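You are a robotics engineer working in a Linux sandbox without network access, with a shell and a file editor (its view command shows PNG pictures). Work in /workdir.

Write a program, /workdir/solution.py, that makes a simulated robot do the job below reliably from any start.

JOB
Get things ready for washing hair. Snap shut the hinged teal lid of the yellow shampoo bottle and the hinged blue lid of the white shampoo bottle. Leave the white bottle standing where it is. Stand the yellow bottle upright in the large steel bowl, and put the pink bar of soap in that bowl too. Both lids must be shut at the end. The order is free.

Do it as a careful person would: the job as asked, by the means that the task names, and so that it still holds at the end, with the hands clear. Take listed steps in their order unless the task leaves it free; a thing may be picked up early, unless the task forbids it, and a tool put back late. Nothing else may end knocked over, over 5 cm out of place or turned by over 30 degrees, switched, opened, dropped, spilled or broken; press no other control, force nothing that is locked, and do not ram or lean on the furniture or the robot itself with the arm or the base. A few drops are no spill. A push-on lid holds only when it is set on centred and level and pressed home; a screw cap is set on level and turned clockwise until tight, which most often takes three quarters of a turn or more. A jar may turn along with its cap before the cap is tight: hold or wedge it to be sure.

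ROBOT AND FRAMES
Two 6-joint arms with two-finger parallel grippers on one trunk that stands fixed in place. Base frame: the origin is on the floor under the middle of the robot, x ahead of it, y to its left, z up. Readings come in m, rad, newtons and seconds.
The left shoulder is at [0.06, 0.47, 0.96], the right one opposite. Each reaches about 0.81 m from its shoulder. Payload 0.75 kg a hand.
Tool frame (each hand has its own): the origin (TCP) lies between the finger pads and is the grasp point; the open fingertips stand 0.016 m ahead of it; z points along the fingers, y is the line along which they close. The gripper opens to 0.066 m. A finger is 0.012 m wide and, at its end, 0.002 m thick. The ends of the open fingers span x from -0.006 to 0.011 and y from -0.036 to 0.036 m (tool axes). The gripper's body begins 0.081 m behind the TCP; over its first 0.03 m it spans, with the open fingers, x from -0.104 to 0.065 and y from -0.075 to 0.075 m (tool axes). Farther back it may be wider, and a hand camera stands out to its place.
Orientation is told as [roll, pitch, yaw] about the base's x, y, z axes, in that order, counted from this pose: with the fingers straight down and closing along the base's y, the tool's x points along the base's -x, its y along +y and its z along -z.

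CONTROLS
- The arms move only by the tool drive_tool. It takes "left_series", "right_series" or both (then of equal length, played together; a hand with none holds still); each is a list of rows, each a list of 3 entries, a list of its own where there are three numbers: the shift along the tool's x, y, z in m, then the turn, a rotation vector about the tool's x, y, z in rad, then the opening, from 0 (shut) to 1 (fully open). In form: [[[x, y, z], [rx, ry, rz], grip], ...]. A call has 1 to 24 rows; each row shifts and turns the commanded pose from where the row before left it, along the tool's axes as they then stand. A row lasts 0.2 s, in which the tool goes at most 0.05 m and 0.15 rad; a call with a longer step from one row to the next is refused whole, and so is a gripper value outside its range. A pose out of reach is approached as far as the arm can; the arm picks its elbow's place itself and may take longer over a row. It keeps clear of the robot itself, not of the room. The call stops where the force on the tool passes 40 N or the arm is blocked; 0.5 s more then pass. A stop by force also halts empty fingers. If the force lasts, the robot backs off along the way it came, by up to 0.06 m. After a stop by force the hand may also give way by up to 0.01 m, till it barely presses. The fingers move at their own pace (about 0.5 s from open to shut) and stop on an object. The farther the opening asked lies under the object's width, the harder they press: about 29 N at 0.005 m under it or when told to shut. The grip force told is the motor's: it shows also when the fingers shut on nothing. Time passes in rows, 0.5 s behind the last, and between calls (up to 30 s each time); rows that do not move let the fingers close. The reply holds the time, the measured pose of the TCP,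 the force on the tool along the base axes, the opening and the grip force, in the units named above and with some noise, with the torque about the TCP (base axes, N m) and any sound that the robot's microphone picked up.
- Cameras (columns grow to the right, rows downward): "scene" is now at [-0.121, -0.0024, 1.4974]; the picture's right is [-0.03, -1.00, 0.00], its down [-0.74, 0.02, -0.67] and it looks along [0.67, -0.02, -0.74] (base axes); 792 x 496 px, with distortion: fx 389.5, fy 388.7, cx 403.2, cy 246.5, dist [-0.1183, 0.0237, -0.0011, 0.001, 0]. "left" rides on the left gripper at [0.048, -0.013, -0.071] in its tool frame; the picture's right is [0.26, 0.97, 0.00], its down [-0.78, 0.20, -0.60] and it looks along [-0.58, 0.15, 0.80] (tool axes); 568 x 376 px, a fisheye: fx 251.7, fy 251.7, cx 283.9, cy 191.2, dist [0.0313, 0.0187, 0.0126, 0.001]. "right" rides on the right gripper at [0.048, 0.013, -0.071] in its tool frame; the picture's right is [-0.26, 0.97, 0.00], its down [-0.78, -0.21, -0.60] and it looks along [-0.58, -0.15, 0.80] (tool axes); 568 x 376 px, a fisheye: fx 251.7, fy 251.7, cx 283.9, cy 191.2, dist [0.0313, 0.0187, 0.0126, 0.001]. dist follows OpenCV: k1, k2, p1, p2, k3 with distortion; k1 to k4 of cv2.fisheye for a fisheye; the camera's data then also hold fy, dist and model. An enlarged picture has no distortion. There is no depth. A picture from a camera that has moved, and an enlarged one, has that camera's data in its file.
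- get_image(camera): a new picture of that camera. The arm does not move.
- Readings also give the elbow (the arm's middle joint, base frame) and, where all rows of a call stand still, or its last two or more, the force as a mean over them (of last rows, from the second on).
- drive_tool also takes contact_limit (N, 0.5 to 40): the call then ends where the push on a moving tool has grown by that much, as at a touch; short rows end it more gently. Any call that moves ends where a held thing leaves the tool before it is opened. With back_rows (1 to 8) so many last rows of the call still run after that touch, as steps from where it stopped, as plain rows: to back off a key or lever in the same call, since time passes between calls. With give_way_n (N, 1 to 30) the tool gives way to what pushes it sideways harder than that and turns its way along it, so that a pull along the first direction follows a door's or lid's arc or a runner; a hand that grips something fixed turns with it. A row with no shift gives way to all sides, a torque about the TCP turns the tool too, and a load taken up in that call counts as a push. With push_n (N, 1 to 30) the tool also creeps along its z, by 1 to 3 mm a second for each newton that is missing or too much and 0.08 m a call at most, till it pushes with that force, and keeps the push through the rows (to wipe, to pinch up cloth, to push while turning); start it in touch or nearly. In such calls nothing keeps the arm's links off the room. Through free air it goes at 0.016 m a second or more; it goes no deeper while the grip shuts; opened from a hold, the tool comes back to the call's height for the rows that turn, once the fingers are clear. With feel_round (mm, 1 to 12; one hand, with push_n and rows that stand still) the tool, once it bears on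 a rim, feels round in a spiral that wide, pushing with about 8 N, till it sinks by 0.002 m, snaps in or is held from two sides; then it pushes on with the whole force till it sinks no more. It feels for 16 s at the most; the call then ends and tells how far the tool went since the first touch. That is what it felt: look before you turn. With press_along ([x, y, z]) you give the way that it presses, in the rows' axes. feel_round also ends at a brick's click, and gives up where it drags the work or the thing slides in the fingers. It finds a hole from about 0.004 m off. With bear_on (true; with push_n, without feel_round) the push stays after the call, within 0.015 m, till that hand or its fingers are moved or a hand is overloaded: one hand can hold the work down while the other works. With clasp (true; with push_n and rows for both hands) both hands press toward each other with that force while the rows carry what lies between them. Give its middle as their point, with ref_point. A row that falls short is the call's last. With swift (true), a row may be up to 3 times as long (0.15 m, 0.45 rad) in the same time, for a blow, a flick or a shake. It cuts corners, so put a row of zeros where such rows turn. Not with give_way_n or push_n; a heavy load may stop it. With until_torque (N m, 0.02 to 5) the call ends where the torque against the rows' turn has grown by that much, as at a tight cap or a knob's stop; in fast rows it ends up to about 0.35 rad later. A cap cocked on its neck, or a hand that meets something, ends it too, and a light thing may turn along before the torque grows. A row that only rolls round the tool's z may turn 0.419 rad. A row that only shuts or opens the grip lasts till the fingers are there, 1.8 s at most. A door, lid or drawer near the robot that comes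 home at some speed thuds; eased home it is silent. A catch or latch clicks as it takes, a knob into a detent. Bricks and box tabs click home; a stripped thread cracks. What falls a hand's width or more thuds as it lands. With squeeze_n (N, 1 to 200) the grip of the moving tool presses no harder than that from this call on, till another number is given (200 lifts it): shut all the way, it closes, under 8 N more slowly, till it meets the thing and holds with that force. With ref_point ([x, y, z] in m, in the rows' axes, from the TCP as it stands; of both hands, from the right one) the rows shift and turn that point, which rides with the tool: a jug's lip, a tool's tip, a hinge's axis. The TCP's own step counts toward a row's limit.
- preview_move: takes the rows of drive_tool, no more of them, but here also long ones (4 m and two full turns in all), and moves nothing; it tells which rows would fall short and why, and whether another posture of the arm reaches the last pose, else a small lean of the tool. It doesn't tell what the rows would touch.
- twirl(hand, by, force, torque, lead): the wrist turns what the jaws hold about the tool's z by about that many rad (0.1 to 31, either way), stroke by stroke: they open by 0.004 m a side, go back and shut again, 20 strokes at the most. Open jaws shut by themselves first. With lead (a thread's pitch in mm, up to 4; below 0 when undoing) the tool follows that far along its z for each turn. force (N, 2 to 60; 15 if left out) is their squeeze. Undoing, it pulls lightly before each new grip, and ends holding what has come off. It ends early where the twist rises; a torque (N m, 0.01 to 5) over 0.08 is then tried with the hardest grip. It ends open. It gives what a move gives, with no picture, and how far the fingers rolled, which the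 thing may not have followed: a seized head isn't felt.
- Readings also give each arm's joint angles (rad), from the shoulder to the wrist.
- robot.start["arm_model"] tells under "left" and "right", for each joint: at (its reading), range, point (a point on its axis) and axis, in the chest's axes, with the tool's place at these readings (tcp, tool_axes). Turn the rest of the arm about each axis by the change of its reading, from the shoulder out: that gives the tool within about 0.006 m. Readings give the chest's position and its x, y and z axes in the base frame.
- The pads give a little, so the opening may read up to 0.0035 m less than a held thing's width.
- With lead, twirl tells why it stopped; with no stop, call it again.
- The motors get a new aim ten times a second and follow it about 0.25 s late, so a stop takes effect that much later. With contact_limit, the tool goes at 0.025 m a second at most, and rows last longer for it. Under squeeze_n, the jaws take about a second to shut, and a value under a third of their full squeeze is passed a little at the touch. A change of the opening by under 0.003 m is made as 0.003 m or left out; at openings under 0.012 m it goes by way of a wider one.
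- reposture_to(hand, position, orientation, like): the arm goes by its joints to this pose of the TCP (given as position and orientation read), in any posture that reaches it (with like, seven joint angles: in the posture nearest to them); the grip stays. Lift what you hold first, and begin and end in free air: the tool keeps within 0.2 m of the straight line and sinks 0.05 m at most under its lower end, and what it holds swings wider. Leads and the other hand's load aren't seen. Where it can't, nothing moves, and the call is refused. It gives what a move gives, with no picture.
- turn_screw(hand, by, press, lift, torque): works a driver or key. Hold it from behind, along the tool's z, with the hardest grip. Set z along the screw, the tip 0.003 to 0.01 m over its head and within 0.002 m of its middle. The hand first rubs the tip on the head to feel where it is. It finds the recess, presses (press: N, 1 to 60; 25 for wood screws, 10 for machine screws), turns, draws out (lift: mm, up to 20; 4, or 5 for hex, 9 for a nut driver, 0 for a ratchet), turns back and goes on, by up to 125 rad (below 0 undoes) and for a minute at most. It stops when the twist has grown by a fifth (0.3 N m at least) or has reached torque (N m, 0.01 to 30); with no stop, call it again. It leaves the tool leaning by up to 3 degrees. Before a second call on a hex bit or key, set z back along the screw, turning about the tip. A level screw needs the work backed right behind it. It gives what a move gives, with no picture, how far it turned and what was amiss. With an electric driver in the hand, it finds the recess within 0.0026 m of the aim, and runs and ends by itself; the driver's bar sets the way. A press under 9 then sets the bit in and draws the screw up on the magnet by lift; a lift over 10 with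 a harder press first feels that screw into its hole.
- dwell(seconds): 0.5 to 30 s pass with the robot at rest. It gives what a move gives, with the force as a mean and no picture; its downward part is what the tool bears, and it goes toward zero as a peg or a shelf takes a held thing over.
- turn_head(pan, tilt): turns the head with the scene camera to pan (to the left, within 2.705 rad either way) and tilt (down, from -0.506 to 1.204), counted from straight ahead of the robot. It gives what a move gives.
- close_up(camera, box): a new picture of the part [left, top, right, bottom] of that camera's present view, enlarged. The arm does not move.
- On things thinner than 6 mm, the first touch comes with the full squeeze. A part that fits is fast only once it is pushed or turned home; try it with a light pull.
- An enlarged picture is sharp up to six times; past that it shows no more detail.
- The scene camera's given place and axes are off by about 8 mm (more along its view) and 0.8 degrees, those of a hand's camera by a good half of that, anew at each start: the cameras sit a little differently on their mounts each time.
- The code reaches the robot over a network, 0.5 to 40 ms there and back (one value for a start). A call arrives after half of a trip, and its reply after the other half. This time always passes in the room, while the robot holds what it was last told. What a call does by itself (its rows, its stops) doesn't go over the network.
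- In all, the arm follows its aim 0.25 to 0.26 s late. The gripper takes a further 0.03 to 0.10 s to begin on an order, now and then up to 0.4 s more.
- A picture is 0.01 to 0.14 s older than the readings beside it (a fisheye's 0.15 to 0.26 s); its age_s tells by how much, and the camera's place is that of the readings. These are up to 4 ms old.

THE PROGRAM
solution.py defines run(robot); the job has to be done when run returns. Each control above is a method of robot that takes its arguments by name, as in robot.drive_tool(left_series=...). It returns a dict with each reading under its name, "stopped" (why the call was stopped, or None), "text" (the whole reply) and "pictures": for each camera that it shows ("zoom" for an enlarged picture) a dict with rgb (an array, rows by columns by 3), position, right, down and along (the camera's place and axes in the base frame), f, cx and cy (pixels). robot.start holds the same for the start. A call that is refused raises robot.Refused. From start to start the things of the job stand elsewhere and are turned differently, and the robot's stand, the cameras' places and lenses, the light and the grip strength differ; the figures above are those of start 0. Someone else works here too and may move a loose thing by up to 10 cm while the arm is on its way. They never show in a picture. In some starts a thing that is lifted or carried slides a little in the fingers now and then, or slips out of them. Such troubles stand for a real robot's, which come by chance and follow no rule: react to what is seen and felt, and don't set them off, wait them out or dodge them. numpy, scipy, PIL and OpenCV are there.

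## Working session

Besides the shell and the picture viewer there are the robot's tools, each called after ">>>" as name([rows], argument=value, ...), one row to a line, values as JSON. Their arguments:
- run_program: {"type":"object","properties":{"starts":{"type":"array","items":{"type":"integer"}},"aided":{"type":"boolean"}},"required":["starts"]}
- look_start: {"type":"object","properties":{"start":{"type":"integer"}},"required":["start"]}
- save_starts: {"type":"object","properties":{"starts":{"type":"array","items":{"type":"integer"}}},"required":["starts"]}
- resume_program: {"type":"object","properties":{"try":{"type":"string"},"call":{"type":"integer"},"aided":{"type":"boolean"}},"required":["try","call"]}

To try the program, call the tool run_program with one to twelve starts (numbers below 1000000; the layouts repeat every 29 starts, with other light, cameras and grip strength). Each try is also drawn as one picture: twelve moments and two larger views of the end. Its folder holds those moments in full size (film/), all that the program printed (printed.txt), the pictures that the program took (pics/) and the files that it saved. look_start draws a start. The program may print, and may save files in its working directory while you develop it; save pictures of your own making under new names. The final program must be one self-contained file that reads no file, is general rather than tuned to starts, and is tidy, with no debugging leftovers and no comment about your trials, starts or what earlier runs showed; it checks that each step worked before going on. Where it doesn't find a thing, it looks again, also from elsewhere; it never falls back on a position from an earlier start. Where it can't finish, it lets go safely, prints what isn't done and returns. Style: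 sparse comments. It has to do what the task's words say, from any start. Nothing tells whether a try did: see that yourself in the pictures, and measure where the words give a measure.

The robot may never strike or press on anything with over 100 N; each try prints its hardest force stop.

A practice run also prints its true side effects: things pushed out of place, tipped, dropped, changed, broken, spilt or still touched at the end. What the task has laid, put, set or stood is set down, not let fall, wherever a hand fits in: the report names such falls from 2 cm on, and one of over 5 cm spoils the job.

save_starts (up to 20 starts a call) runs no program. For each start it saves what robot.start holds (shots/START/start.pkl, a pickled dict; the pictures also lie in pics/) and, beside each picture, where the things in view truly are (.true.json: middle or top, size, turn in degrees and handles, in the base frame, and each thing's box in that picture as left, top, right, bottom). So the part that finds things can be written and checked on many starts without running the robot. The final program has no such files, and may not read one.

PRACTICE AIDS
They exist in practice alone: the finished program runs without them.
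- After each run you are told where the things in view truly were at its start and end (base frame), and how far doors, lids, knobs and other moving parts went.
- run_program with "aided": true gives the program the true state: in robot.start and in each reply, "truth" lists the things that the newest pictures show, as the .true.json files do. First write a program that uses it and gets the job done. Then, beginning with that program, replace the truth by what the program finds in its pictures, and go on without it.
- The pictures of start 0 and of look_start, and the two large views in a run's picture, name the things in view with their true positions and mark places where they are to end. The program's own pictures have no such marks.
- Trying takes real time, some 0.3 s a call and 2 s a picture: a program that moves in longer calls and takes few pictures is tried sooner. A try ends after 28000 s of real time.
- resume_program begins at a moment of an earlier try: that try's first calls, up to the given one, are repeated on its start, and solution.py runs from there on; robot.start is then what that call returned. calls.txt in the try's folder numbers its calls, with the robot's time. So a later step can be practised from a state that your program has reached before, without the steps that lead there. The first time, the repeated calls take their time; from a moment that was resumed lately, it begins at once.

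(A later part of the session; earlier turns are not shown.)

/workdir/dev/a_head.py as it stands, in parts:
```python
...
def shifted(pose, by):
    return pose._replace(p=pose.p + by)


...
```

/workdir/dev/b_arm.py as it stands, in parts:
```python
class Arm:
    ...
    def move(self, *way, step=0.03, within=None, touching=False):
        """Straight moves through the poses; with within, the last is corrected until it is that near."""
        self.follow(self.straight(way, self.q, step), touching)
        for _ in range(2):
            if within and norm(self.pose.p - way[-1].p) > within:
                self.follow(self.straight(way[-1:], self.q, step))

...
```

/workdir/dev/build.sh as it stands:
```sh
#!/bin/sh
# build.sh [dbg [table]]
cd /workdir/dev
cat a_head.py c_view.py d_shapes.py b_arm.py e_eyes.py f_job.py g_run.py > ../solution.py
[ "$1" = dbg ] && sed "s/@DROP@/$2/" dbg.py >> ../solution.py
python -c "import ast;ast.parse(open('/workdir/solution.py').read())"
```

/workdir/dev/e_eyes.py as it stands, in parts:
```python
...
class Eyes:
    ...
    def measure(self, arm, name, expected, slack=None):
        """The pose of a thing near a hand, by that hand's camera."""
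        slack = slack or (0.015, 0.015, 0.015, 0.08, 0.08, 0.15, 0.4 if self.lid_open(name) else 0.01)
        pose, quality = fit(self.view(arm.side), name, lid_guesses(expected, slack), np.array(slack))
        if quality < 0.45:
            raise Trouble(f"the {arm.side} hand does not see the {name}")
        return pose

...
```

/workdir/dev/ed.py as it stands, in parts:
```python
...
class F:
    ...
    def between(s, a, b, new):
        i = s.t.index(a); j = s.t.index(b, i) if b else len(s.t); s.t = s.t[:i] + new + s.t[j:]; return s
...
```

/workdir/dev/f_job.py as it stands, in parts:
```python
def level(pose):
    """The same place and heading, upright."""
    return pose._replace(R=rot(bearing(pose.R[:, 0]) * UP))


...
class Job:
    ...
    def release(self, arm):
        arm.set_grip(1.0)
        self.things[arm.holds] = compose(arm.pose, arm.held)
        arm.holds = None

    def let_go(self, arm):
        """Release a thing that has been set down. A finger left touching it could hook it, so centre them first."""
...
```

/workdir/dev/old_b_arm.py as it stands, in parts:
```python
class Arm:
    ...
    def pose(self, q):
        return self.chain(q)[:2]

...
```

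```bash
cd /workdir/dev; cat c_view.py d_shapes.py e_eyes.py
```

```text
# Hue range in degrees, least saturation and least brightness, after white balance.
COLOURS = {"yellow": (38, 62, 0.45, 0.10), "teal": (158, 202, 0.20, 0.045),
           "blue": (210, 235, 0.33, 0.10), "pink": (322, 358, 0.17, 0.10)}


class View:
    """A picture with its camera."""

    def __init__(self, picture, shift=0.0, bowl=None):
        self.bowl = bowl
        self.position = np.array(picture["position"], float) + shift
        self.axes = Rotation.from_matrix([picture[k] for k in ("right", "down", "along")]).as_matrix()
        f = picture["f"]
        self.K = np.array([[f, 0, picture["cx"]], [0, picture.get("fy", f), picture["cy"]], [0, 0, 1]], float)
        self.dist = np.array(picture.get("dist", np.zeros(5)), float)
        self.fisheye = picture.get("model") == "fisheye"
        rgb = cv2.GaussianBlur(picture["rgb"].astype(np.float32) / 255, (0, 0), 0.8)
        self.size = np.array(rgb.shape[1::-1])
        top, low = rgb.max(2), rgb.min(2)
        grey = rgb[(top > 0.25) & (top < 0.97) & (low > 0.72 * top)]
        cast = np.median(grey / grey.mean(1, keepdims=True), 0) if len(grey) > 500 else np.ones(3)
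        self.rgb = rgb / cast.astype(np.float32)
        self.hsv = cv2.cvtColor(self.rgb, cv2.COLOR_RGB2HSV)

    def project(self, points):
        x, y, z = np.moveaxis((points - self.position) @ self.axes.T, -1, 0)
        k = self.dist
        if self.fisheye:
            r = np.hypot(x, y) + 1e-9
            t = np.arctan2(r, z)
            gain = t * np.polyval([k[3], k[2], k[1], k[0], 1], t * t) / r
            u, v = x * gain, y * gain
        else:
            x, y = x / np.maximum(z, 1e-3), y / np.maximum(z, 1e-3)
            r2 = x * x + y * y
            gain = np.polyval([k[4], k[1], k[0], 1], r2) + 2 * k[2] * y + 2 * k[3] * x
            u, v = x * gain + k[3] * r2, y * gain + k[2] * r2
        return np.stack([u, v], -1) * np.diag(self.K)[:2] + self.K[:2, 2]

    def rays(self, pixels):
        model = cv2.fisheye if self.fisheye else cv2
        flat = model.undistortPoints(np.reshape(pixels, (-1, 1, 2)).astype(float), self.K, self.dist)[:, 0]
        rays = np.c_[flat, np.ones(len(flat))] @ self.axes
        return rays / np.linalg.norm(rays, axis=1, keepdims=True)

    def at_height(self, pixels, z):
        rays = self.rays(pixels)
        return self.position + rays * ((z - self.position[2]) / np.minimum(rays[:, 2:], -0.02))

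    def scale(self, point):
        """Pixels to a metre at that point."""
        return self.K[0, 0] / np.linalg.norm(point - self.position)

    def sample(self, image, pixels):
        pixels = pixels.astype(np.float32)
        return cv2.remap(image, pixels[..., 0], pixels[..., 1], cv2.INTER_LINEAR, borderMode=cv2.BORDER_REPLICATE)

    def mask(self, colour):
        low, high, saturation, value = COLOURS[colour]
        h, s, v = cv2.split(self.hsv)
        mask = ((h > low) & (h < high) & (s > saturation) & (v > value)).astype(np.uint8)
        square = np.ones((3, 3), np.uint8)
        return cv2.morphologyEx(cv2.morphologyEx(mask, cv2.MORPH_CLOSE, square), cv2.MORPH_OPEN, square)

    def blobs(self, colour):
        """Middles and areas of the patches of a colour, largest first."""
        _, _, stats, middles = cv2.connectedComponentsWithStats(self.mask(colour))
        return [(middles[i], stats[i, 4]) for i in 1 + np.argsort(-stats[1:, 4])]

    def outline(self, colour, point, radius, count=160):
        """Rays to the edges of the patches of a colour that lie about a point."""
        mask = self.mask(colour)
        soft = cv2.GaussianBlur(mask.astype(np.float32), (0, 0), 1.5)
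        slope = np.dstack(np.gradient(soft)[::-1])
        toward = point - self.position
        reach = np.cos(np.arctan(radius / np.linalg.norm(toward)))
        pieces = [c[:, 0] for c in cv2.findContours(mask, cv2.RETR_EXTERNAL, cv2.CHAIN_APPROX_NONE)[0]
                  if cv2.contourArea(c) > (0.008 * self.scale(point)) ** 2]
        pieces = [c for c in pieces if (self.rays(c) @ unit(toward)).max() > reach]
        if not pieces:
            return np.zeros((0, 3))
        largest = max(map(cv2.contourArea, pieces))
        edge = np.vstack([c for c in pieces if cv2.contourArea(c) > 0.2 * largest])
        edge = edge[np.all((edge > 4) & (edge < self.size - 5), axis=1)]
        if len(edge) < 12:
            return np.zeros((0, 3))
        edge = edge[np.linspace(0, len(edge) - 1, min(count, len(edge))).astype(int)]
        out = -slope[edge[:, 1], edge[:, 0]]
        out /= np.linalg.norm(out, axis=1, keepdims=True) + 1e-9
        steps = np.arange(-3, 4.01, 0.5)
        profile = self.sample(self.rgb, edge[:, None] + steps[:, None] * out[:, None])
        change = np.linalg.norm(np.diff(profile, axis=1), axis=2) ** 3 + 1e-12
        offset = change @ (steps[1:] - 0.25) / change.sum(1)
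        edge = edge + offset[:, None] * out
        free = profile[:, -1].max(1) > min(0.16, 0.4 * np.median(profile[:, 0].max(1)))
        if self.bowl:
            free &= np.abs(norm(self.at_height(edge, RIM) - self.bowl.p) - 0.125) > 0.009
        return self.rays(edge)[free]

    def edge_scores(self, wire, shifts, blur, signed):
        """How well a wire of short segments lies on edges of the picture, for each shift of it."""
        light = cv2.GaussianBlur(np.log(self.rgb.mean(2) + 0.05), (0, 0), blur)
        pixels = self.project(wire[:, 0] + shifts[:, None])
        along = unit(self.project(wire[:, 1] + shifts[:, None]) - pixels)
        slope = self.sample(np.dstack(np.gradient(light)[::-1]) * blur, pixels)
        across = slope[..., 1] * along[..., 0] - slope[..., 0] * along[..., 1]
        strength = (0.4 * across if signed else np.abs(across)) - 0.5 * np.abs(np.sum(slope * along, -1))
        return np.tanh(strength / 0.06).mean(1)

    def align(self, wire, spread, signed=False):
        """The shift that lays a wire on the picture's edges, and its score."""
        middle = wire.mean((0, 1))
        along = unit(middle - self.position)
        across = unit(np.cross(self.axes[1], along))
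        depth = 1 if signed else 3
        grid = np.array(list(product(range(-4, 5), repeat=3))) @ [across, np.cross(along, across), depth * along]
        shift, step = np.zeros(3), spread / 4
        while step > 0.0002:
            shifts = shift + step * grid
            scores = self.edge_scores(wire, shifts, max(0.8, 0.5 * step * self.scale(middle)), signed)
            shift, step = shifts[scores.argmax()], step / 2.5
        return shift, scores.max()


def slab(*rings):
    """Corners of a convex body from its rings: height, half length, half width, squareness."""
    circle = heading(np.linspace(0, 2 * np.pi, 32, endpoint=False))[:, :2]
    return np.vstack([np.c_[np.sign(circle) * np.abs(circle) ** (2 / n) * [a, b], np.full(32, z)]
                      for z, a, b, n in rings])


def block(low, high, spacing=0.015):
    return np.array(list(product(*[np.linspace(a, b, int((b - a) / spacing) + 2) for a, b in zip(low, high)])))


def skin(corners):
    """Points all over a slab, some 8 mm apart."""
    rings = corners.reshape(-1, 32, 3)
    rings = np.concatenate([[rings[0] * [0, 0, 1]], rings, [rings[-1] * [0, 0, 1]]])
    return np.vstack([np.linspace(a, b, int(norm(b - a).max() / 0.008) + 2).reshape(-1, 3)
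                      for a, b in zip(rings, rings[1:])])


def ring(radius, z=0.0, count=72):
    angle = np.linspace(0, 2 * np.pi, count, endpoint=False)
    return radius * heading(angle[:, None] + [0, 0.01]) + z * UP


# A bottle's frame lies in the top of its cap; its x points from the hinge to the lid's tab.
HINGE = np.array([-0.021, 0, 0.001])
CAP = slab((-0.015, 0.0202, 0.0202, 2), (0, 0.0202, 0.0202, 2))
LID = slab((-0.0016, 0.0202, 0.0202, 2), (0.0083, 0.0202, 0.0202, 2))
TAB = block((0.015, -0.0068, 0.0007), (0.0241, 0.0068, 0.0034))
SHOULDER = (-0.0403, 0.0196, 0.031, 2.4)
BODY = slab((-0.194, 0.016, 0.029, 2.8), (-0.1886, 0.0216, 0.0375, 2.8), (-0.0556, 0.0216, 0.0375, 2.8),
            (-0.0477, 0.0201, 0.0361, 2.8), SHOULDER)
NECK = slab(SHOULDER, (-0.016, 0.016, 0.016, 2))
SOAP = slab(*[(0.003 * np.sign(a) + 0.012 * np.sin(a), 0.031 + 0.012 * np.cos(a), 0.015 + 0.012 * np.cos(a), 3.6)
              for a in np.radians([-90, -65, -35, -1, 1, 35, 65, 90])])
# The bowl's frame lies in the middle of its rim.
RIM_WIRE = np.vstack([ring(0.1297), ring(0.1225, -0.0035)])
BOWL = np.vstack([ring(0.1228 * np.cos(a), -0.0117 - 0.1228 * np.sin(a), 120)[:, 0]
                  for a in np.linspace(-0.07, 1.1, 24)] + [ring(0.13, 0, 120)[:, 0]])
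# The outline of an open finger as its hand's camera sees it.
FINGER_EDGE = np.array([[0.0134, 0.0495, -0.012], [0.0088, 0.0336, 0.0164],
                        [-0.0008, 0.0331, 0.0152], [-0.0179, 0.0379, -0.03]])
FINGER_WIRE = np.array([(a + (b - a) * (part + np.array([[0], [0.01 * side]]))) * [1, side, 1]
                        for side in (-1, 1) for a, b in zip(FINGER_EDGE, FINGER_EDGE[1:])
                        for part in np.linspace(0.1, 0.9, 10)])
PAD = np.array([0.003, 0.0, 0.0])
GRIP_WIDTH = {"soap": 0.053, "yellow bottle": 0.04}
COLOURS_OF = {"white bottle": ("blue",), "yellow bottle": ("teal", "yellow"), "soap": ("pink",)}


def parts(colour, pose):
    """The convex parts of that colour, in the base frame."""
    if colour in ("pink", "yellow"):
        return [put(part, pose) for part in ([SOAP] if colour == "pink" else [BODY, NECK])]
    swing = Pose(HINGE, rot(-pose.lid * Y))
    return [put(part, pose) for part in (CAP, put(LID - HINGE, swing), put(TAB - HINGE, swing))]


def surface(name, pose):
    if name == "bowl":
        return put(BOWL, pose)
    if name == "soap":
        return put(skin(SOAP), pose)
    lid = put(np.vstack([skin(LID), TAB]) - HINGE, Pose(HINGE, rot(-pose.lid * Y)))
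    return put(np.vstack([skin(BODY), skin(NECK), skin(CAP), lid]), pose)


def hand_points(sign):
    """Fingers, slide, cameras and wrist of a hand, in its tool frame."""
    fingers = [(0.003 + x * (0.005 + 0.021 * s), side * (0.033 + y * (0.002 + 0.024 * min(s, 0.8))), 0.016 - 0.071 * s)
               for s in np.linspace(0, 1, 8) for x in (-1, 0, 1) for y in (0, 1) for side in (-1, 1)]
    camera = [(x, y - 0.013 * sign, z) for y in (-0.01, 0, 0.01) for x, z in
              ((0.045, -0.078), (0.058, -0.066), (0.068, -0.078), (0.056, -0.091))]
    return np.vstack([fingers, camera, block((-0.028, -0.075, -0.111), (0.03, 0.075, -0.081)),
                      block((-0.112, -0.024, -0.15), (-0.05, 0.024, -0.1)),
                      block((-0.035, -0.04, -0.24), (0.035, 0.04, -0.12), 0.02)])


def rise_needed(points, bowl, margin=0.0):
    """How far points must be raised to keep that margin over the bowl."""
    radius = norm((points - bowl.p)[..., :2]) + margin
    inside = np.maximum(BOWL_FLOOR, RIM - 0.0117 - np.sqrt(np.maximum(0.1228 ** 2 - radius ** 2, 0)))
    ground = np.select([radius < 0.1228, radius < 0.14 + 2 * margin], [inside, RIM], TABLE)
    return np.max(ground + bowl.p[2] - RIM + margin - points[..., 2], axis=-1)


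def outside(points, corners):
    """Signed distance of plane points from the convex hull of corners."""
    hull = corners[cv2.convexHull(corners.astype(np.float32), returnPoints=False)[:, 0]]
    side = np.roll(hull, -1, 0) - hull
    normal = side[:, ::-1] * [1, -1] / (norm(side)[:, None] + 1e-12)
    return (points @ normal.T - np.sum(hull * normal, 1)).max(1)


def fit(view, name, guesses, slack, colours=None):
    """The pose whose outline matches the view best, and the share of edge points that agree with it.

    slack tells how far a guess may be off: three shifts, three turns and the lid's angle.
    """
    def flat(vectors, frame):
        local = vectors @ frame
        return local[:, :2] / np.maximum(local[:, 2:], 0.005)

    sightings = []
    for colour in colours or COLOURS_OF[name]:
        corners = np.vstack([part for guess in guesses for part in parts(colour, guess)])
        middle = (corners.min(0) + corners.max(0)) / 2
        along, depth = unit(middle - view.position), norm(middle - view.position)
        across = unit(np.cross(view.axes[1], along))
        frame = np.c_[across, np.cross(along, across), along]
        rays = view.outline(colour, middle, 0.6 * norm(corners - middle).max() + slack[0])
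        edge = flat(rays[rays @ along > 0.3], frame)
        if len(edge) >= 20 and colour in ("pink", "yellow"):
            edge = edge[depth * outside(edge, edge) > -0.002]
        if len(edge) >= 20:
            sightings.append((colour, frame, depth, edge))
    if not sightings:
        return None, 0.0

    def gaps(pose):
        return np.concatenate([depth * np.min([outside(edge, flat(part - view.position, frame))
                                               for part in parts(colour, pose)], 0)
                               for colour, frame, depth, edge in sightings])

    def moved(guess, x):
        x = x * slack
        return Pose(guess.p + x[:3], rot(x[3:6]) @ guess.R, abs(guess.lid + x[6]))

    def residuals(x, guess, width):
        gap = gaps(moved(guess, x)) / width
        return np.r_[np.sign(gap) * np.sqrt(np.log1p(gap ** 2) * 40 * len(sightings) / len(gap)), x]

    def refined(guess, x, width):
        result = least_squares(residuals, x, args=(guess, width), max_nfev=10, ftol=1e-3)
        if view.fisheye:
            return result.cost, guess, result.x
        # With no finger in front of it, a lid must lie where the picture shows its colour.
        middle = parts(COLOURS_OF[name][0], moved(guess, result.x))[0 if name == "soap" else 1]
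        middle = 0.6 * middle + 0.4 * middle.mean(0)
        return result.cost - 25 * view.sample(mask, view.project(middle)[None]).mean(), guess, result.x

    mask = view.mask(COLOURS_OF[name][0])
    tries = [(0, guess, np.zeros(7)) for guess in guesses]
    for width, keep in ((0.008, 5), (0.0025, 3), (0.0008, 1)):
        tries = sorted((refined(guess, x, width) for _, guess, x in tries), key=lambda tried: tried[0])[:keep]
    pose = moved(*tries[0][1:])
    return pose, np.mean(np.abs(gaps(pose)) < 0.0016)


def lid_guesses(pose, slack):
    if slack[6] < 0.1:
        return [pose]
    guesses = [pose._replace(lid=lid) for lid in (0.1, 0.9, 1.8)]
    if pose.lid < 0.1:
        # A lid that looked shut has not shown on which side its hinge is.
        guesses.append(Pose(pose.p, pose.R @ rot(np.pi * UP), 1.8))
    return guesses


def hunches(name, view, pixel):
    """Groups of poses that a patch of a thing's colour may stand for, each group with its slack."""
    least = view.fisheye * np.array([0, 0, 0.02, 0.1, 0.1, 0, 0])
    if name == "soap":
        p = view.at_height(pixel, TABLE + 0.022)[0] - 0.005 * UP
        guesses = [Pose(p, rot(yaw * UP)) for yaw in np.arange(4) * np.pi / 4]
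        yield guesses, np.maximum(least, [0.03, 0.03, 0.004, 0.1, 0.1, 1, 0.01])
        return
    p = view.at_height(pixel, TABLE + BOTTLE_HEIGHT + 0.006)[0] - 0.005 * UP
    guesses = [Pose(p, rot(yaw * UP), lid) for yaw in np.arange(8) * np.pi / 4 for lid in (0.1, 1.8)]
    yield guesses, np.maximum(least, [0.03, 0.03, 0.004, 0.03, 0.015, 1, 0.5])
    bodies = view.blobs("yellow")[:3]
    if name != "yellow bottle" or not bodies:
        return
    # It may lie on the table or lean on the bowl.
    for cap_height, body_heights, spread in ((0.022, [0.022], 0.003), (0.16, [0.05, 0.11], 0.02)):
        cap, guesses = view.at_height(pixel, TABLE + cap_height)[0], []
        for (body, _), height in product(bodies, body_heights):
            axis = unit(cap - view.at_height(body, TABLE + height)[0])
            R = rot(np.arccos(axis[2]) * unit(np.cross(UP, axis))) @ rot(bearing(axis) * UP)
            guesses += [Pose(cap, R @ rot(turn * UP), lid) for turn in (0, np.pi) for lid in (0.1, 1.8)]
        yield guesses, np.maximum(least, [0.03, 0.03, spread, 10 * spread, 10 * spread, 0.3, 0.5])


class Eyes:
    """Finds the things, and keeps their last known poses."""

    def __init__(self, robot, arms):
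        self.robot = robot
        self.arms = {arm.side: arm for arm in arms}
        self.things = {}
        self.scene_shift, self.trust = np.zeros(3), 1.0
        self.touched, self.snapped = {}, set()
        self.mounts = {side: (np.zeros(3), 0.5) for side in self.arms}
        for side, picture in robot.start["pictures"].items():
            if side in self.arms:
                self.check_mount(self.arms[side], picture)

    def check_mount(self, arm, picture):
        """Learn from the open fingertips where the hand's camera really sits."""
        if arm.opening > OPENING - 0.001:
            shift, score = View(picture).align(put(FINGER_WIRE, arm.pose), 0.014, signed=True)
            if score > self.mounts[arm.side][1]:
                self.mounts[arm.side] = (-arm.pose.R.T @ shift, score)

    def view(self, camera, box=None):
        reply = self.robot.get_image(camera=camera) if box is None else self.robot.close_up(camera=camera, box=box)
        picture = reply["pictures"][camera if box is None else "zoom"]
        if camera == "scene":
            return View(picture, self.scene_shift, self.things.get("bowl"))
        arm = self.arms[camera]
        if box is None and self.mounts[camera][1] < 0.8:
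            self.check_mount(arm, picture)
        return View(picture, arm.pose.R @ self.mounts[camera][0])

    def zoom(self, camera, view, points, margin):
        pixels, margin = view.project(points), margin * view.scale(points.mean(0))
        box = np.r_[np.maximum(pixels.min(0) - margin, 0), np.minimum(pixels.max(0) + margin, view.size - 1)]
        if np.any(box[2:] - box[:2] < 12):
            return view
        return self.view(camera, box.astype(int).tolist())

    def in_bowl(self, name):
        if name not in self.things or "bowl" not in self.things:
            return False
        return bool(norm((self.things[name].p - self.things["bowl"].p)[:2]) < 0.075)

    def lid_open(self, name):
        return name in LIDDED and (name not in self.snapped or name in self.things and self.things[name].lid > 0.3)

    def rim_places(self, view):
        """Places where the bowl's rim may be, the likeliest first."""
        if "bowl" in self.things:
            yield self.things["bowl"].p
        sheets = [np.array(list(product(np.arange(0.2, 0.85, 0.006), np.arange(-0.5, 0.5, 0.006), [RIM + dz])))
                  for dz in (-0.012, 0, 0.012)]
        places = np.vstack(sheets)
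        scores = np.concatenate([view.edge_scores(ring(0.126), sheet, 1.5, False) for sheet in sheets])
        for _ in range(3):
            best = places[scores.argmax()]
            yield best
            scores[norm(places - best) < 0.04] = -1

    def find_bowl(self, camera, view):
        """Locate the rim; as its height is known, that also corrects the scene camera."""
        for middle in self.rim_places(view):
            shift, score = view.align(RIM_WIRE + middle, 0.012)
            if score < 0.4:
                continue
            close = self.zoom(camera, view, RIM_WIRE[:, 0] + middle + shift, 0.015)
            finer, score = close.align(RIM_WIRE + middle + shift, 0.008)
            middle = middle + shift + finer
            correction = (RIM - middle[2]) * UP
            if score > 0.42 and norm(correction) < 0.04:
                if camera == "scene":
                    self.scene_shift = self.scene_shift + correction
                    view.position += correction
                return Pose(middle + correction, np.eye(3))
        return None

    def find(self, name, camera, view):
        """Search a view for a thing on the table or in the bowl."""
        known, blobs, fits = self.things.get(name), view.blobs(COLOURS_OF[name][0])[:4], [(None, 0.55)]
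        if name == "soap" and self.in_bowl(name):
            # The rim and the bottle may leave no more than a glimpse of it.
            inside = [(pixel, area) for pixel, area in blobs
                      if norm((view.at_height(pixel, TABLE + 0.022)[0] - self.things["bowl"].p)[:2]) < 0.11]
            if inside:
                blobs, fits = inside, [(known, 0.8)]
        for pixel, area in blobs:
            for guesses, slack in hunches(name, view, pixel):
                p = guesses[0].p
                if area < (0.016 * view.scale(p)) ** 2 or not (0.15 < p[0] < 0.85 and abs(p[1]) < 0.7):
                    continue
                earlier = lid_guesses(known, slack) if known and norm(known.p - p) < 0.06 else []
                outline = np.vstack([part for colour in COLOURS_OF[name] for part in parts(colour, guesses[0])])
                close = self.zoom(camera, view, outline, 0.045)
                for some in filter(None, (earlier, earlier + guesses)):
                    pose, quality = fit(close, name, some, slack)
                    if quality > 0.85:
                        return pose
                    fits.append((pose, quality))
            pose = max(fits, key=lambda found: found[1])[0]
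            if pose:
                return pose
        return None

    def survey(self, names, camera="scene"):
        """Look for things with a camera; returns those that were not found."""
        view, found = self.view(camera), []
        for name in names:
            pose = self.find_bowl(camera, view) if name == "bowl" else self.find(name, camera, view)
            if pose and name == "bowl" and self.in_bowl("soap"):
                self.things["soap"] = shifted(self.things["soap"], pose.p - self.things["bowl"].p)
            if pose:
                self.things[name] = pose
                found.append(name)
        if camera == "scene":
            self.reconcile(found)
        return [name for name in names if name not in found]

    def reconcile(self, found):
        """Correct the scene camera by the places where a hand has just touched things."""
        for name in self.touched.keys() & found:
            error = (self.touched[name].p - self.things[name].p) * [1, 1, 0]
            if norm(error) < 0.05 * self.trust:
                self.scene_shift = self.scene_shift + self.trust * error
                self.things.update({other: shifted(self.things[other], self.trust * error) for other in found})
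                self.trust = 0.5
        self.touched.clear()

    def measure(self, arm, name, expected, slack=None):
        """The pose of a thing near a hand, by that hand's camera."""
        slack = slack or (0.015, 0.015, 0.015, 0.08, 0.08, 0.15, 0.4 if self.lid_open(name) else 0.01)
        pose, quality = fit(self.view(arm.side), name, lid_guesses(expected, slack), np.array(slack))
        if quality < 0.45:
            raise Trouble(f"the {arm.side} hand does not see the {name}")
        return pose

    def measure_load(self, arm, sag):
        """Measure the bottle over the bowl with the scene camera, so that both share its errors."""
        view, expected = self.view("scene"), shifted(compose(arm.pose, arm.held), -sag * UP)
        close = self.zoom("scene", view, surface(arm.holds, expected), 0.04)
        slack = np.array([0.006, 0.006, 0.004, 0.05, 0.05, 0.1, 0.01])
        pose, quality = fit(close, arm.holds, [expected], slack, ["yellow"])
        arm.held = compose(inverse(arm.pose), pose if quality > 0.6 else expected)

    def check_bowl(self):
        expected = self.things["bowl"]
        if self.survey(["bowl"]) or norm(self.things["bowl"].p - expected.p) > 0.02:
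            raise Trouble("the bowl is not where it was")

    def look(self, arm, name, tolerance):
        """Renew the pose of a thing that a hand is approaching, until two looks agree."""
        first = self.things[name]
        for _ in range(3):
            last = self.things[name]
            pose = self.things[name] = self.measure(arm, name, last)
            if norm((pose.p - first.p)[:2]) > tolerance:
                break
            if norm((pose.p - last.p)[:2]) < 0.005:
                return pose
        raise Trouble(f"the {name} is not where it was")
```

```bash
cd /workdir/dev; cat dbg.py; cat show.sh an_stand.py; ls /workdir; ls /workdir/runs 2>/dev/null | tail -15
```

```text
import sys, pickle, time, traceback
np.set_printoptions(precision=3, suppress=True, linewidth=220)
TRUTH = {}
NAMES = {'soap': 'bar of soap', 'yellow bottle': 'junior shampoo bottle', 'white bottle': 'shampoo bottle', 'bowl': 'steel mixing bowl'}
LOG = open('log.txt', 'w', buffering=1) if __name__ != '__main__' else sys.stdout
def log(*a): print(*a, file=LOG)
def note(rep):
    t = rep.get('truth')
    if isinstance(t, dict): t = t.get('things', t)
    if t is not None:
        TRUTH.clear(); TRUTH.update({x['name']: x for x in t})
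    return rep
def tstate():
    out = []
    for k, n in NAMES.items():
        t = TRUTH.get(n); l = TRUTH.get(n + ' flip lid')
        if t: out.append((k, f"{k[0]}{t['centre']} y{t['yaw']:.0f} t{t['tilt']}"))
        if l: out.append((k + 'l', f"{k[0]}lid {l['now']}"))
    new = [v for k, v in out if SHOWN.get(k) != v]; SHOWN.update(out)
    return ' '.join(new)
SHOWN = {}
class Spy:
    def __init__(self, robot): self.r = robot; self.start = note(robot.start); self.Refused = robot.Refused; self.last = robot.start; self.n = 0
    def __getattr__(self, k):
        f = getattr(self.r, k)
        def g(*a, **kw):
            rep = note(f(*a, **kw)); self.n += 1
            if 'left_force' in rep: self.last = rep
            if rep.get('stopped') or rep.get('heard'): log(f'  !! call {self.n}', rep.get('stopped'), rep.get('heard'), self.last['left_force'], self.last['right_force'])
            if k == 'drive_tool' and ('short' in rep['text'] or 'reach' in rep['text']): log('  ?? call', self.n, ' '.join(l for l in rep['text'].split(chr(10)) if 'short' in l or 'reach' in l)[:500], np.round(rep['left_joint angles'], 2), np.round(rep['right_joint angles'], 2))
            return rep
        return g
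_follow = Arm.follow
def follow(self, track, *a, **k):
    _follow(self, track, *a, **k); g = self.tool(track[-1]); r = self.robot.last
    log(f"  #{self.robot.n} {self.side[0]} t={r['t']} to", g.p, 'err', np.round((self.pose.p - g.p) * 1e3, 1), f"{np.degrees(norm(rotvec(self.pose.R @ g.R.T))):.1f}d F", np.round(r[self.side + '_force']), 'q', np.round(self.q[2:], 2), 'dq %.2f' % np.abs(self.q - track[-1]).max(), 'op', self.opening, tstate())
    tau(self)
def tau(self):
    r = self.robot.last; tool, axes, points = self.chain(self.q)
    J = np.vstack([np.cross(axes, tool.p - points).T, axes.T]); t = J.T @ np.r_[r[self.side + '_force'], r[self.side + '_torque']]
    print(self.robot.n, self.sign, int(bool(self.holds)), *self.q.round(4), *self.lead.round(2), *t.round(3), *r[self.side + '_force'], file=TAU)
TAU = open('tau.txt', 'w', buffering=1)
Arm.follow = follow
_set_grip = Arm.set_grip
def set_grip(self, g):
    _set_grip(self, g); log(f'  #{self.robot.n} grip', g, self.opening, self.robot.last[self.side + '_grip_force'], tstate())
Arm.set_grip = set_grip
_nudge = Arm.nudge
def nudge(self, by):
    _nudge(self, by); log(f'  #{self.robot.n} nudge', self.pose.p * 1e3, np.round(self.robot.last[self.side + '_force']), tstate())
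Arm.nudge = nudge
def true_pose(name):
    t = TRUTH.get(NAMES[name]); l = TRUTH.get(NAMES[name] + ' flip lid')
    if l:
        ax = unit(l['axis']); u = unit(np.cross(UP, ax)); return np.array(l['pivot']) + .021 * u - .001 * UP, bearing(u), l['now']
    if t and name == 'soap': return np.array(t['centre']), np.radians(t['yaw']), 0
    if t and name != 'bowl': return np.array(t['centre']) + .098 * UP, np.radians(t['yaw'] - 90), None
_fit = fit; COUNT = [0]
def fit(view, name, guesses, slack, *a):
    t0 = time.time(); pose, q = _fit(view, name, guesses, slack, *a); COUNT[0] += 1; tp = true_pose(name)
    if pose is None: log(f'  fit{COUNT[0]} {name}: nothing')
    else: log(f'  fit{COUNT[0]} {name} q={q:.2f} p', pose.p, f'yaw {np.degrees(bearing(pose.R[:, 0])):.0f} up', np.round(np.degrees(pose.R[:2, 2]), 1), f'lid {np.degrees(pose.lid):.0f} moved', np.round((pose.p - guesses[0].p) * 1e3, 1), *(('| err', np.round((pose.p - tp[0]) * 1e3, 1), f'{np.degrees(wrap(bearing(pose.R[:, 0]) - tp[1], np.pi)):.1f}d lid', tp[2]) if tp else ()), f'{time.time() - t0:.1f}s')
    ims = []
    for view in [view]:
        im = (np.clip(view.rgb, 0, 1) ** .7 * 255).astype(np.uint8)[:, :, ::-1].copy(); P = pose or guesses[0]
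        for c in COLOURS_OF[name]:
            for part in parts(c, P): cv2.polylines(im, [cv2.convexHull((np.clip(view.project(part), -3e3, 3e3) * 16).astype(np.int32))], True, (0, 0, 255), 1, cv2.LINE_AA, 4)
            pts = np.vstack(parts(c, P)); r = view.outline(c, pts.mean(0), .6 * norm(pts - pts.mean(0)).max() + slack[0])
            for u in view.project(view.position + r): cv2.circle(im, tuple(np.round(u).astype(int)), 1, (0, 255, 0), -1)
        ims.append(cv2.resize(im, (568, 376)))
    cv2.imwrite(f'fit{COUNT[0]:02d}.jpg', np.vstack(ims))
    return pose, q
def traced(cls, *names):
    for n in names:
        def wrap_(f, n=n):
            def g(self, *a, **k):
                t0 = time.time(); log(f'> {n}', *[x for x in a if isinstance(x, (str, int, float))])
                try: r = f(self, *a, **k)
                except Trouble as e: log(f'< {n} TROUBLE {e}'); raise
                if n.startswith(('plan', 'find_bowl')): log(f'< {n} {time.time() - t0:.1f}s', ' '.join(str(r).replace('array', '').replace('np.float64', '').split())[:260])
                return r
            return g
        setattr(cls, n, wrap_(getattr(cls, n)))
traced(Job, *[n for n, f in vars(Job).items() if callable(f) and not isinstance(f, staticmethod) and n not in ('__init__', 'room', 'nearer_arm', 'park', 'close_in', 'in_bowl', 'undone', 'other', 'plan_lay', 'plan_takeover', 'check_hold', 'plan_stand', 'stand_way', 'lay_way', 'lifted', 'withdraw', 'steps_left', 'work', 'search', 'raise_load', 'righting_way')])
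_align = View.align; SCORE = [0]
def align(self, *a, **k):
    r = _align(self, *a, **k); SCORE[0] = r[1]; return r
View.align = align
_survey = Eyes.survey
def survey(self, names, *a):
    r = _survey(self, names, *a); b = TRUTH.get(NAMES['bowl'])
    log('  survey: missing', r, 'score %.2f' % SCORE[0], 'shift', self.scene_shift, *(('bowl err', np.round((self.things['bowl'].p - b['centre'])[:2] * 1e3)) if b and 'bowl' in self.things else ()), tstate()); return r
Eyes.survey = survey
DROP = "@DROP@"
_stand = Job.stand_bottle; DONE = []
def stand_bottle(self, arm):
    if DROP == 'table' and not DONE:
        DONE.append(1); rng = np.random.default_rng(int(abs(self.robot.start['left_force'][0]) * 1e3 + abs(arm.q[0]) * 1e5))
        b = compose(arm.pose, arm.held); t = Pose(b.p - .1 * UP, rot(rng.choice([-1, 1]) * .3 * b.R[:, 1]) @ b.R)
        arm.move(arm.reachable(compose(t, inverse(arm.held))), step=.015); arm.set_grip(1.0); arm.holds = None; self.robot.dwell(seconds=2); log('DROPPED', tstate()); raise Trouble('dropped on purpose')
    _stand(self, arm)
Job.stand_bottle = stand_bottle
_run = run
def run(robot):
    try: _run(Spy(robot))
    except Exception as e: log(traceback.format_exc()); print('CRASH', repr(e))
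#!/bin/sh
# show.sh run pattern count
awk "/$2/{f=1} f" /workdir/runs/$1/log.txt | sed 's/err \[[^]]*\] [0-9.]*d F/F/; s/dq.*op/op/; s/  */ /g; s/\[ /[/g' | cut -c1-${4:-170} | head -$3
import sys,glob,re
for f in sorted(sum([glob.glob('/workdir/runs/'+g+'/log.txt') for g in sys.argv[1:]],[])):
    L=open(f).read().split('\n')
    idx=[i for i,l in enumerate(L) if l.startswith('> stand_bottle')]
    if not idx: continue
    i=idx[0]
    g=max(j for j in range(i) if L[j].startswith('> grasp yellow'))
    pre=[l for l in L[:g] if 'fit' in l and 'yellow' in l][-1]
    def up(l): return re.search(r'up \[([^]]*)\]',l).group(1).split()
    def err(l):
        m=re.search(r'\| err \[([^]]*)\]',l); return [round(float(x)) for x in m.group(1).split()] if m else None
    fits=[l for l in L[i:] if 'fit' in l and 'yellow' in l][:2]
    if len(fits)<2: continue
    r=next((j for j in range(i,len(L)) if L[j].startswith(('> release','< stand'))),len(L))
    T=lambda a,b:[m for l in L[a:b] for m in re.findall(r'y\[[^]]*\] y-?\d+ t(\d+)',l)]
    print(f.split('/')[-2][:13].ljust(13),'pre',err(pre),up(pre),'| t',''.join(x+',' for x in T(g,i)),'| hand',err(fits[0]),up(fits[0]),'| scene',err(fits[1]),up(fits[1]),'| t',','.join(T(i,r)))
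dev
m.png
pics
runs
shots
solution.py
start0
summ.py
028_start134
028_start135
028_start136
028_start137
028_start138
029_start120
029_start124
029_start126
029_start133
029_start139
029_start140
029_start141
029_start142
029_start143
029_start144
```

```bash
cd /workdir/dev; ./show.sh 029_start126 '> take_bottle' 80 200
```

```text
> take_bottle
> plan_bottle
< plan_bottle 13.7s Pose(p=([0. , -0.001, -0.003]), R=([[-0.007, 1. , 0.015], [0.454, 0.016, -0.891], [-0.891, 0. , -0.454]]), lid=0.0)
 #91 l t=121.7 to [0.525 0.286 1.069] F [1. 3. 5.] q [1.63 1.16 1.14 -1.67] op 0.0657 
 fit34 yellow bottle q=0.86 p [0.551 0.221 1.05 ] yaw 15 up [3. 4.8] lid 3 moved [5.5 -2.3 11.3] | err [2.1 -2. 4.8] -1.0d lid -0.0 0.1s
 fit35 yellow bottle q=0.87 p [0.551 0.221 1.05 ] yaw 14 up [2.7 5.5] lid 3 moved [-0.1 -0.4 0.1] | err [1.9 -2.4 4.9] -2.7d lid -0.0 0.1s
 #94 l t=123.7 to [0.545 0.245 1.06 ] F [-14. 3. -2.] q [1.48 1.16 1.13 -1.62] op 0.0657 
 #95 l t=124.8 to [0.545 0.245 1.06 ] F [2. -1. 5.] q [1.5 1.16 1.13 -1.65] op 0.0657 
 fit36 yellow bottle q=0.83 p [0.55 0.225 1.051] yaw 14 up [2.7 7.4] lid 3 moved [-0.9 4.7 0.6] | err [1.1 2.3 5.5] -1.8d lid -0.0 0.0s
 #97 l t=126.2 to [0.551 0.224 1.047] F [-16. 4. -1.] q [1.49 1.17 1.06 -1.64] op 0.0657 
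> grasp yellow bottle
 #98 grip 0.0 0.0435 32.8 y[0.548, 0.223, 0.947] y106 t1
 #99 l t=129.0 to [0.55 0.223 1.068] F [1. -2. -12.] q [1.44 1.14 1.09 -1.57] op 0.0435 y[0.547, 0.223, 0.959] y106 t1
 fit37 yellow bottle q=0.87 p [0.548 0.224 1.058] yaw 19 up [5.8 -3. ] lid 3 moved [-1.9 -0.6 -2.8] | err [1. 2.7 2.5] 3.2d lid -0.0 0.0s
 #101 l t=131.6 to [0.55 0.223 1.193] F [-21. 2. -15.] q [1.02 0.99 1.29 -1.16] op 0.0435 y[0.549, 0.221, 1.098] y107 t1
> stand_bottle
 #102 l t=135.3 to [0.513 -0.019 1.19 ] F [-19. 20. -16.] q [0.83 0.18 0.67 -0.28] op 0.0435 y[0.52, -0.029, 1.096] y125 t8
 fit38 yellow bottle q=0.97 p [0.51 -0.02 1.191] yaw 36 up [-6.2 5.7] lid 2 moved [-0.6 0.5 2.1] | err [2.7 5.9 0.3] 1.2d lid -0.0 0.0s
 survey: missing [] score 0.60 shift [0.014 0.011 -0.001] bowl err [-1. -1.] y[0.52, -0.029, 1.097] y125 t8
 fit39 yellow bottle q=1.00 p [0.511 -0.023 1.193] yaw 36 up [-6.2 2.7] lid 2 moved [0.8 -3.2 3.6] | err [3.6 2.6 1.7] 0.4d lid -0.0 0.0s
 #108 l t=138.9 to [0.52 -0.022 1.096] F [11. -10. -3.] q [1.04 0.2 0.54 -0.25] op 0.042 y[0.524, -0.021, 1.001] y124 t6
 #109 l t=140.4 to [0.52 -0.022 1.065] F [3. -4. 6.] q [1.13 0.24 0.44 -0.27] op 0.042 s[0.477, -0.072, 0.87] y125 t1 y[0.519, -0.027, 0.977] y124 t5 b[0.475, -0.058, 0.913] y79 t1
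 #110 l t=142.9 to [0.491 -0.045 1.05 ] F [16. -16. 1.] q [1.2 0.11 0.37 -0.17] op 0.0417 s[0.47, -0.077, 0.869] y126 t0 y[0.496, -0.043, 0.953] y122 t7 b[0.474, -0.059, 0.912] y79 t0
> undo_turn
 fit40 yellow bottle q=0.93 p [0.488 -0.041 1.048] yaw 35 up [-3.6 -0.4] lid 2 moved [-1.4 0.9 -1. ] | err [3.3 6.1 0.6] 3.1d lid -0.0 0.0s
 #112 l t=144.8 to [0.493 -0.045 1.05 ] F [-14. 18. -6.] q [1.19 0.08 0.38 -0.06] op 0.0414 s[0.466, -0.078, 0.869] y128 t1 y[0.495, -0.044, 0.952] y124 t5
 #113 nudge [494.8 -42.8 1046.3] [-2. 5. 1.] y[0.495, -0.045, 0.953] y124 t5
 #114 nudge [494.8 -43.8 1046. ] [2. -0. 4.] y[0.495, -0.046, 0.952] y125 t5
> let_go
> release
 #115 grip 1.0 0.066 0.2 y[0.502, -0.044, 0.952] y123 t2
 fit41 yellow bottle q=0.95 p [0.504 -0.04 1.044] yaw 40 up [7.3 -2.6] lid 2 moved [11.7 5.9 -4. ] | err [4. 5.6 -4.6] 7.1d lid -0.0 0.1s
 #117 l t=149.0 to [0.502 -0.038 1.046] F [-16. 15. -5.] q [1.19 0.11 0.37 -0.12] op 0.066 y[0.506, -0.041, 0.952] y122 t1 ylid 0.1
 fit42 yellow bottle q=0.94 p [0.512 -0.034 1.044] yaw 40 up [10.7 -1.8] lid 2 moved [8.4 5.7 -0.4] | err [5.2 4.7 -5. ] 8.3d lid 0.1 0.1s
 #119 l t=150.2 to [0.51 -0.032 1.045] F [-16. 14. -5.] q [1.19 0.15 0.38 -0.17] op 0.066 y[0.509, -0.037, 0.952] y122 t4
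 fit43 yellow bottle q=0.91 p [0.519 -0.028 1.045] yaw 39 up [11.5 1.1] lid 2 moved [7.3 6.3 0.9] | err [4.4 5. -6. ] 6.7d lid 0.1 0.0s
 #121 l t=151.4 to [0.517 -0.025 1.045] F [-18. 14. -7.] q [1.18 0.2 0.38 -0.23] op 0.066 y[0.513, -0.034, 0.953] y122 t7
 #122 l t=154.1 to [0.479 0.021 1.09 ] F [14. -14. 0.] q [1.42 0.21 0.39 -0.25] op 0.066 y[0.504, -0.042, 0.951] y121 t0 ylid -0.0
> take_stock
 #123 l t=158.7 to [0.25 0.52 1.2 ] F [11. 2. 9.] q [1.51 0.02 2.05 -0.27] op 0.066 
 fit44 white bottle q=1.00 p [0.527 -0.289 1.048] yaw -2 up [3. 0.4] lid 5 moved [-0.2 0.1 0.6] | err [-3.5 1.4 2.9] -1.7d lid -0.0 0.1s
 fit45 yellow bottle q=0.85 p [0.506 -0.042 1.043] yaw 22 up [10.8 0.5] lid 10 moved [-13.6 -13.6 -2.4] | err [0.7 -0.4 -6.4] -9.0d lid -0.0 0.2s
 fit46 soap q=0.89 p [0.463 -0.081 0.87 ] yaw 127 up [-2.1 -1.8] lid 0 moved [-13.9 -12.6 0.5] | err [-3. -2.6 1.4] -1.1d lid 0 0.0s
 survey: missing [] score 0.66 shift [0.014 0.011 -0.004] bowl err [-3. -1.] 
> take_bottle
> plan_bottle
< plan_bottle 4.7s Pose(p=([0.002, 0.001, -0.004]), R=([[-0.52 , -0.369, 0.77 ], [-0.206, 0.929, 0.306], [-0.829, 0. , -0.559]]), lid=0.0)
 #129 r t=169.0 to [0.462 -0.084 1.081] F [2. -0. 6.] q [1.63 -0.01 0.41 0.01] op 0.066 
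 fit47 yellow bottle q=0.78 p [0.508 -0.046 1.045] yaw 24 up [3.6 0.9] lid 9 moved [2.2 -5. 2.7] | err [2.9 -5.4 -3.7] -7.5d lid -0.0 0.1s
 fit48 yellow bottle q=0.77 p [0.508 -0.047 1.045] yaw 26 up [3.3 0.8] lid 9 moved [0.2 -0.6 0.1] | err [3.1 -5.9 -3.6] -5.3d lid -0.0 0.1s
 #132 r t=170.8 to [0.492 -0.064 1.059] F [-13. -10. -2.] q [1.52 0.23 0.39 -0.27] op 0.066 
 fit49 yellow bottle q=0.94 p [0.509 -0.047 1.047] yaw 29 up [3.1 0.6] lid 8 moved [0.9 0.5 1.6] | err [4. -5.4 -1.9] -1.8d lid -0.0 0.1s
 #134 r t=172.3 to [0.51 -0.045 1.044] F [-16. -11. -4.] q [1.42 0.39 0.42 -0.46] op 0.066 
> grasp yellow bottle
 #135 grip 0.0 0.0384 32.8 
 #136 r t=175.2 to [0.511 -0.045 1.064] F [3. 2. -11.] q [1.37 0.33 0.49 -0.41] op 0.0384 s[0.464, -0.078, 0.869] y128 t0 y[0.504, -0.045, 0.96] y121 t1
 fit50 yellow bottle q=0.91 p [0.508 -0.051 1.058] yaw 32 up [1.4 -1. ] lid 8 moved [-1.7 -3.1 2.1] | err [1.6 -7.9 0.1] 0.4d lid -0.0 0.1s
 #138 r t=178.1 to [0.511 -0.045 1.189] F [-19. -18. -18.] q [0.88 0.18 0.91 -0.22] op 0.0384 y[0.508, -0.045, 1.101] y119 t1
> stand_bottle
 #139 r t=179.4 to [0.506 -0.032 1.185] F [-13. -15. -14.] q [0.83 0.02 0.93 -0.06] op 0.0384 y[0.5, -0.028, 1.093] y116 t1
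 fit51 yellow bottle q=0.85 p [0.501 -0.033 1.19 ] yaw 23 up [0.5 -0.1] lid 8 moved [1.1 0.5 -0.2] | err [0.8 -6.8 -1.4] -2.8d lid -0.0 0.1s
 survey: missing [] score 0.59 shift [0.014 0.011 -0.005] bowl err [-4. -1.] 
 fit52 yellow bottle q=1.00 p [0.501 -0.024 1.187] yaw 27 up [1.1 1.7] lid 8 moved [0.2 8.9 -2. ] | err [1. 2.1 -4.2] 1.1d lid -0.0 0.0s
 #145 r t=182.8 to [0.505 -0.04 1.089] F [-2. -3. -1.] q [1.32 0.03 0.5 -0.07] op 0.0384 y[0.505, -0.036, 0.997] y116 t2
 #146 r t=184.5 to [0.505 -0.04 1.056] F [3. 2. 4.] q [1.41 0.06 0.41 -0.1 ] op 0.0384 y[0.502, -0.036, 0.966] y116 t2
 #147 r t=186.5 to [0.489 -0.052 1.051] F [16. 16. -2.] q [1.52 0.03 0.35 -0.08] op 0.0384 s[0.454, -0.078, 0.869] y132 t4 y[0.486, -0.043, 0.956] y117 t3
> undo_turn
 fit53 yellow bottle q=0.88 p [0.484 -0.053 1.052] yaw 23 up [-1.9 -2.3] lid 8 moved [-0.7 -0.1 -0.3] | err [3.4 -7.1 0.1] -3.8d lid -0.0 0.0s
 #149 nudge [487.1 -49.1 1045.5] [16. 15. -2.] s[0.453, -0.078, 0.869] y132 t6 y[0.485, -0.043, 0.954] y117 t4
 #150 nudge [486.8 -49.6 1043.6] [15. 15. -1.] y[0.485, -0.043, 0.952] y117 t4
 #151 nudge [486.9 -49.2 1043.6] [14. 12. 0.] 
 #152 nudge [487.1 -49.1 1043.5] [13. 15. 2.] y[0.485, -0.042, 0.952] y117 t4
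> let_go
> release
 #153 grip 1.0 0.0654 0.0 y[0.495, -0.037, 0.952] y117 t3
 fit54 yellow bottle q=0.88 p [0.488 -0.05 1.048] yaw 25 up [-0.9 -1.9] lid 8 moved [3.8 -5.8 1.9] | err [-10.7 -15.8 -2.1] -1.6d lid -0.0 0.1s
 #155 r t=193.4 to [0.445 -0.091 1.091] F [14. 11. 1.] q [1.71 0.02 0.36 -0.07] op 0.0654 y[0.491, -0.039, 0.951] y117 t0
> take_stock
 #156 r t=198.2 to [0.25 -0.52 1.2 ] F [1. 1. -9.] q [1.5 0.01 2.06 -0.28] op 0.0654 
 fit55 white bottle q=1.00 p [0.526 -0.288 1.048] yaw -3 up [2.9 0.4] lid 5 moved [-0.6 0.3 0.2] | err [-4.1 1.7 3.1] -2.8d lid -0.0 0.1s
```

```bash
cd /workdir/runs; for d in 028_* 029_*; do echo "$d: $(awk '/> let_go/{f=1} f' $d/log.txt | grep -E '^  #[0-9]+ [lr] t=|grip' | head -6 | sed -E 's/.*op [0-9.]+//; s/.*grip 1.0 [0-9.]+ [0-9.-]+//' | tr '\n' '|' | cut -c1-220)"; done
```

```text
028_start120:  s[0.558, -0.113, 0.869] y-134 t169 y[0.516, -0.075, 0.951] y16 t0| | | | |
028_start126:  y[0.457, -0.07, 0.952] y124 t6| | | | | |
028_start129:  s[0.533, -0.121, 0.869] y47 t180 y[0.497, -0.078, 0.952] y44 t2| y[0.499, -0.081, 0.951] y44 t0| |
028_start130:  s[0.505, -0.022, 0.869] y139 t5 y[0.539, 0.014, 0.951] y-44 t1| y[0.54, 0.015, 0.951] y-44 t0| | |
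028_start131:  y[0.539, 0.016, 0.951] y133 t0| | |
028_start132:  y[0.445, -0.059, 0.951] y113 t0| | | | |
028_start133:  s[0.532, 0.021, 0.869] y147 t0 y[0.553, 0.067, 0.951] y149 t0| | | | |
028_start134:  y[0.587, 0.0, 0.952] y28 t1 ylid -0.0| y[0.587, 0.003, 0.952] y28 t1| y[0.588, 0.001, 0.951] y28 t0| |
028_start135:  s[0.513, 0.04, 0.869] y128 t11 y[0.554, 0.072, 0.951] y139 t1 ylid 0.0| y[0.555, 0.073, 0.951] y139 t0 ylid -0.0| | |
028_start136:  y[0.337, -0.13, 0.951] y-66 t0| | |
028_start137:  y[0.555, -0.026, 0.952] y32 t3| y[0.553, -0.021, 0.951] y32 t0| y[0.552, -0.02, 0.951] y32 t0|
028_start138:  s[0.585, -0.116, 0.869] y-126 t171 y[0.543, -0.086, 0.951] y42 t0| | | |
029_start120:  y[0.521, -0.072, 0.951] y28 t0| | |
029_start124:  y[0.536, 0.072, 0.951] y-29 t0 ylid -0.0| | |
029_start126:  y[0.502, -0.044, 0.952] y123 t2| y[0.506, -0.041, 0.952] y122 t1 ylid 0.1| y[0.509, -0.037, 0.952] y122 t4| y[0.513, -0.034, 0.953] y122 t7| y[0.504, -0.042, 0.951] y121 t0 ylid -0.0| |
029_start133:  s[0.528, 0.01, 0.869] y152 t1 y[0.55, 0.057, 0.951] y145 t0| | |
029_start139:  s[0.448, -0.026, 0.869] y-58 t5 y[0.488, 0.005, 0.951] y-54 t0| | |
029_start140:  s[0.479, -0.038, 0.869] y123 t11 y[0.519, -0.006, 0.951] y-54 t0| | | |
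029_start141:  s[0.567, -0.06, 0.869] y65 t180 y[0.522, -0.032, 0.952] y-117 t1| y[0.524, -0.033, 0.951] y-117 t0| |
029_start142:  s[0.472, -0.012, 0.869] y139 t0 y[0.503, 0.03, 0.951] y126 t0| | | | |
029_start143:  y[0.5, -0.039, 0.951] y61 t0| y[0.501, -0.04, 0.951] y61 t0| |
029_start144:  s[0.579, -0.085, 0.869] y-125 t175 y[0.542, -0.051, 0.951] y53 t0| | |
```

```bash
cd /workdir/dev; cat > /tmp/e.py <<'EOF'
from ed import F
with F('f_job') as f:
    f.between('    def let_go(self, arm):', '        back = -arm.pose.R[:, 2]', '''    def let_go(self, arm):
        """Release a thing that has been set down. A finger could hook it, so centre them and draw them out level."""
        name = arm.holds
        self.release(arm)
        with suppress(Trouble):
            self.things[name] = level(self.eyes.measure(arm, name, self.things[name]))
            aside = (self.things[name].p - arm.pose.p) @ arm.pose.R[:, 1]
            if abs(aside) > 0.004:
                arm.move(shifted(arm.pose, np.clip(aside, -0.008, 0.008) * arm.pose.R[:, 1]), step=0.005)
''')
EOF
cat ed.py; PYTHONPATH=. python /tmp/e.py; grep -n -A18 'def let_go' f_job.py; ./build.sh dbg; awk 'length>120{print FILENAME": "FNR": "length}' a_head.py c_view.py d_shapes.py b_arm.py e_eyes.py f_job.py g_run.py; python -m pyflakes ../solution.py 2>&1 | head
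```

```text
import contextlib
class F:
    def __init__(s, name): s.name = '/workdir/dev/' + name + '.py'; s.t = open(s.name).read()
    def sub(s, a, b):
        assert s.t.count(a) == 1, (s.t.count(a), a); s.t = s.t.replace(a, b); return s
    def between(s, a, b, new):
        i = s.t.index(a); j = s.t.index(b, i) if b else len(s.t); s.t = s.t[:i] + new + s.t[j:]; return s
    def __enter__(s): return s
    def __exit__(s, e, *a):
        if e is None: open(s.name, 'w').write(s.t)
237:    def let_go(self, arm):
238-        """Release a thing that has been set down. A finger could hook it, so centre them and draw them out level."""
239-        name = arm.holds
240-        self.release(arm)
241-        with suppress(Trouble):
242-            self.things[name] = level(self.eyes.measure(arm, name, self.things[name]))
243-            aside = (self.things[name].p - arm.pose.p) @ arm.pose.R[:, 1]
244-            if abs(aside) > 0.004:
245-                arm.move(shifted(arm.pose, np.clip(aside, -0.008, 0.008) * arm.pose.R[:, 1]), step=0.005)
246-        back = -arm.pose.R[:, 2]
247-        if back[2] < 0.7:
248-            back = unit(back * [1, 1, 0.2])
249-        arm.move(*[arm.reachable(shifted(arm.pose, far * back + rise * UP))
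250-                   for far, rise in ((0.03, 0), (0.06, 0.04))], step=0.01)
251-
252-    def raise_load(self, arm):
253-        rise = RIM + 0.02 - surface(arm.holds, compose(arm.pose, arm.held))[:, 2].min()
254-        if rise > 0.01:
255-            arm.move(*[arm.reachable(shifted(arm.pose, part * rise * UP), LOADED_REACH) for part in (0.3, 0.6, 1)],
b_arm.py: 73: 121
f_job.py: 297: 123
python3.13: No module named pyflakes
```

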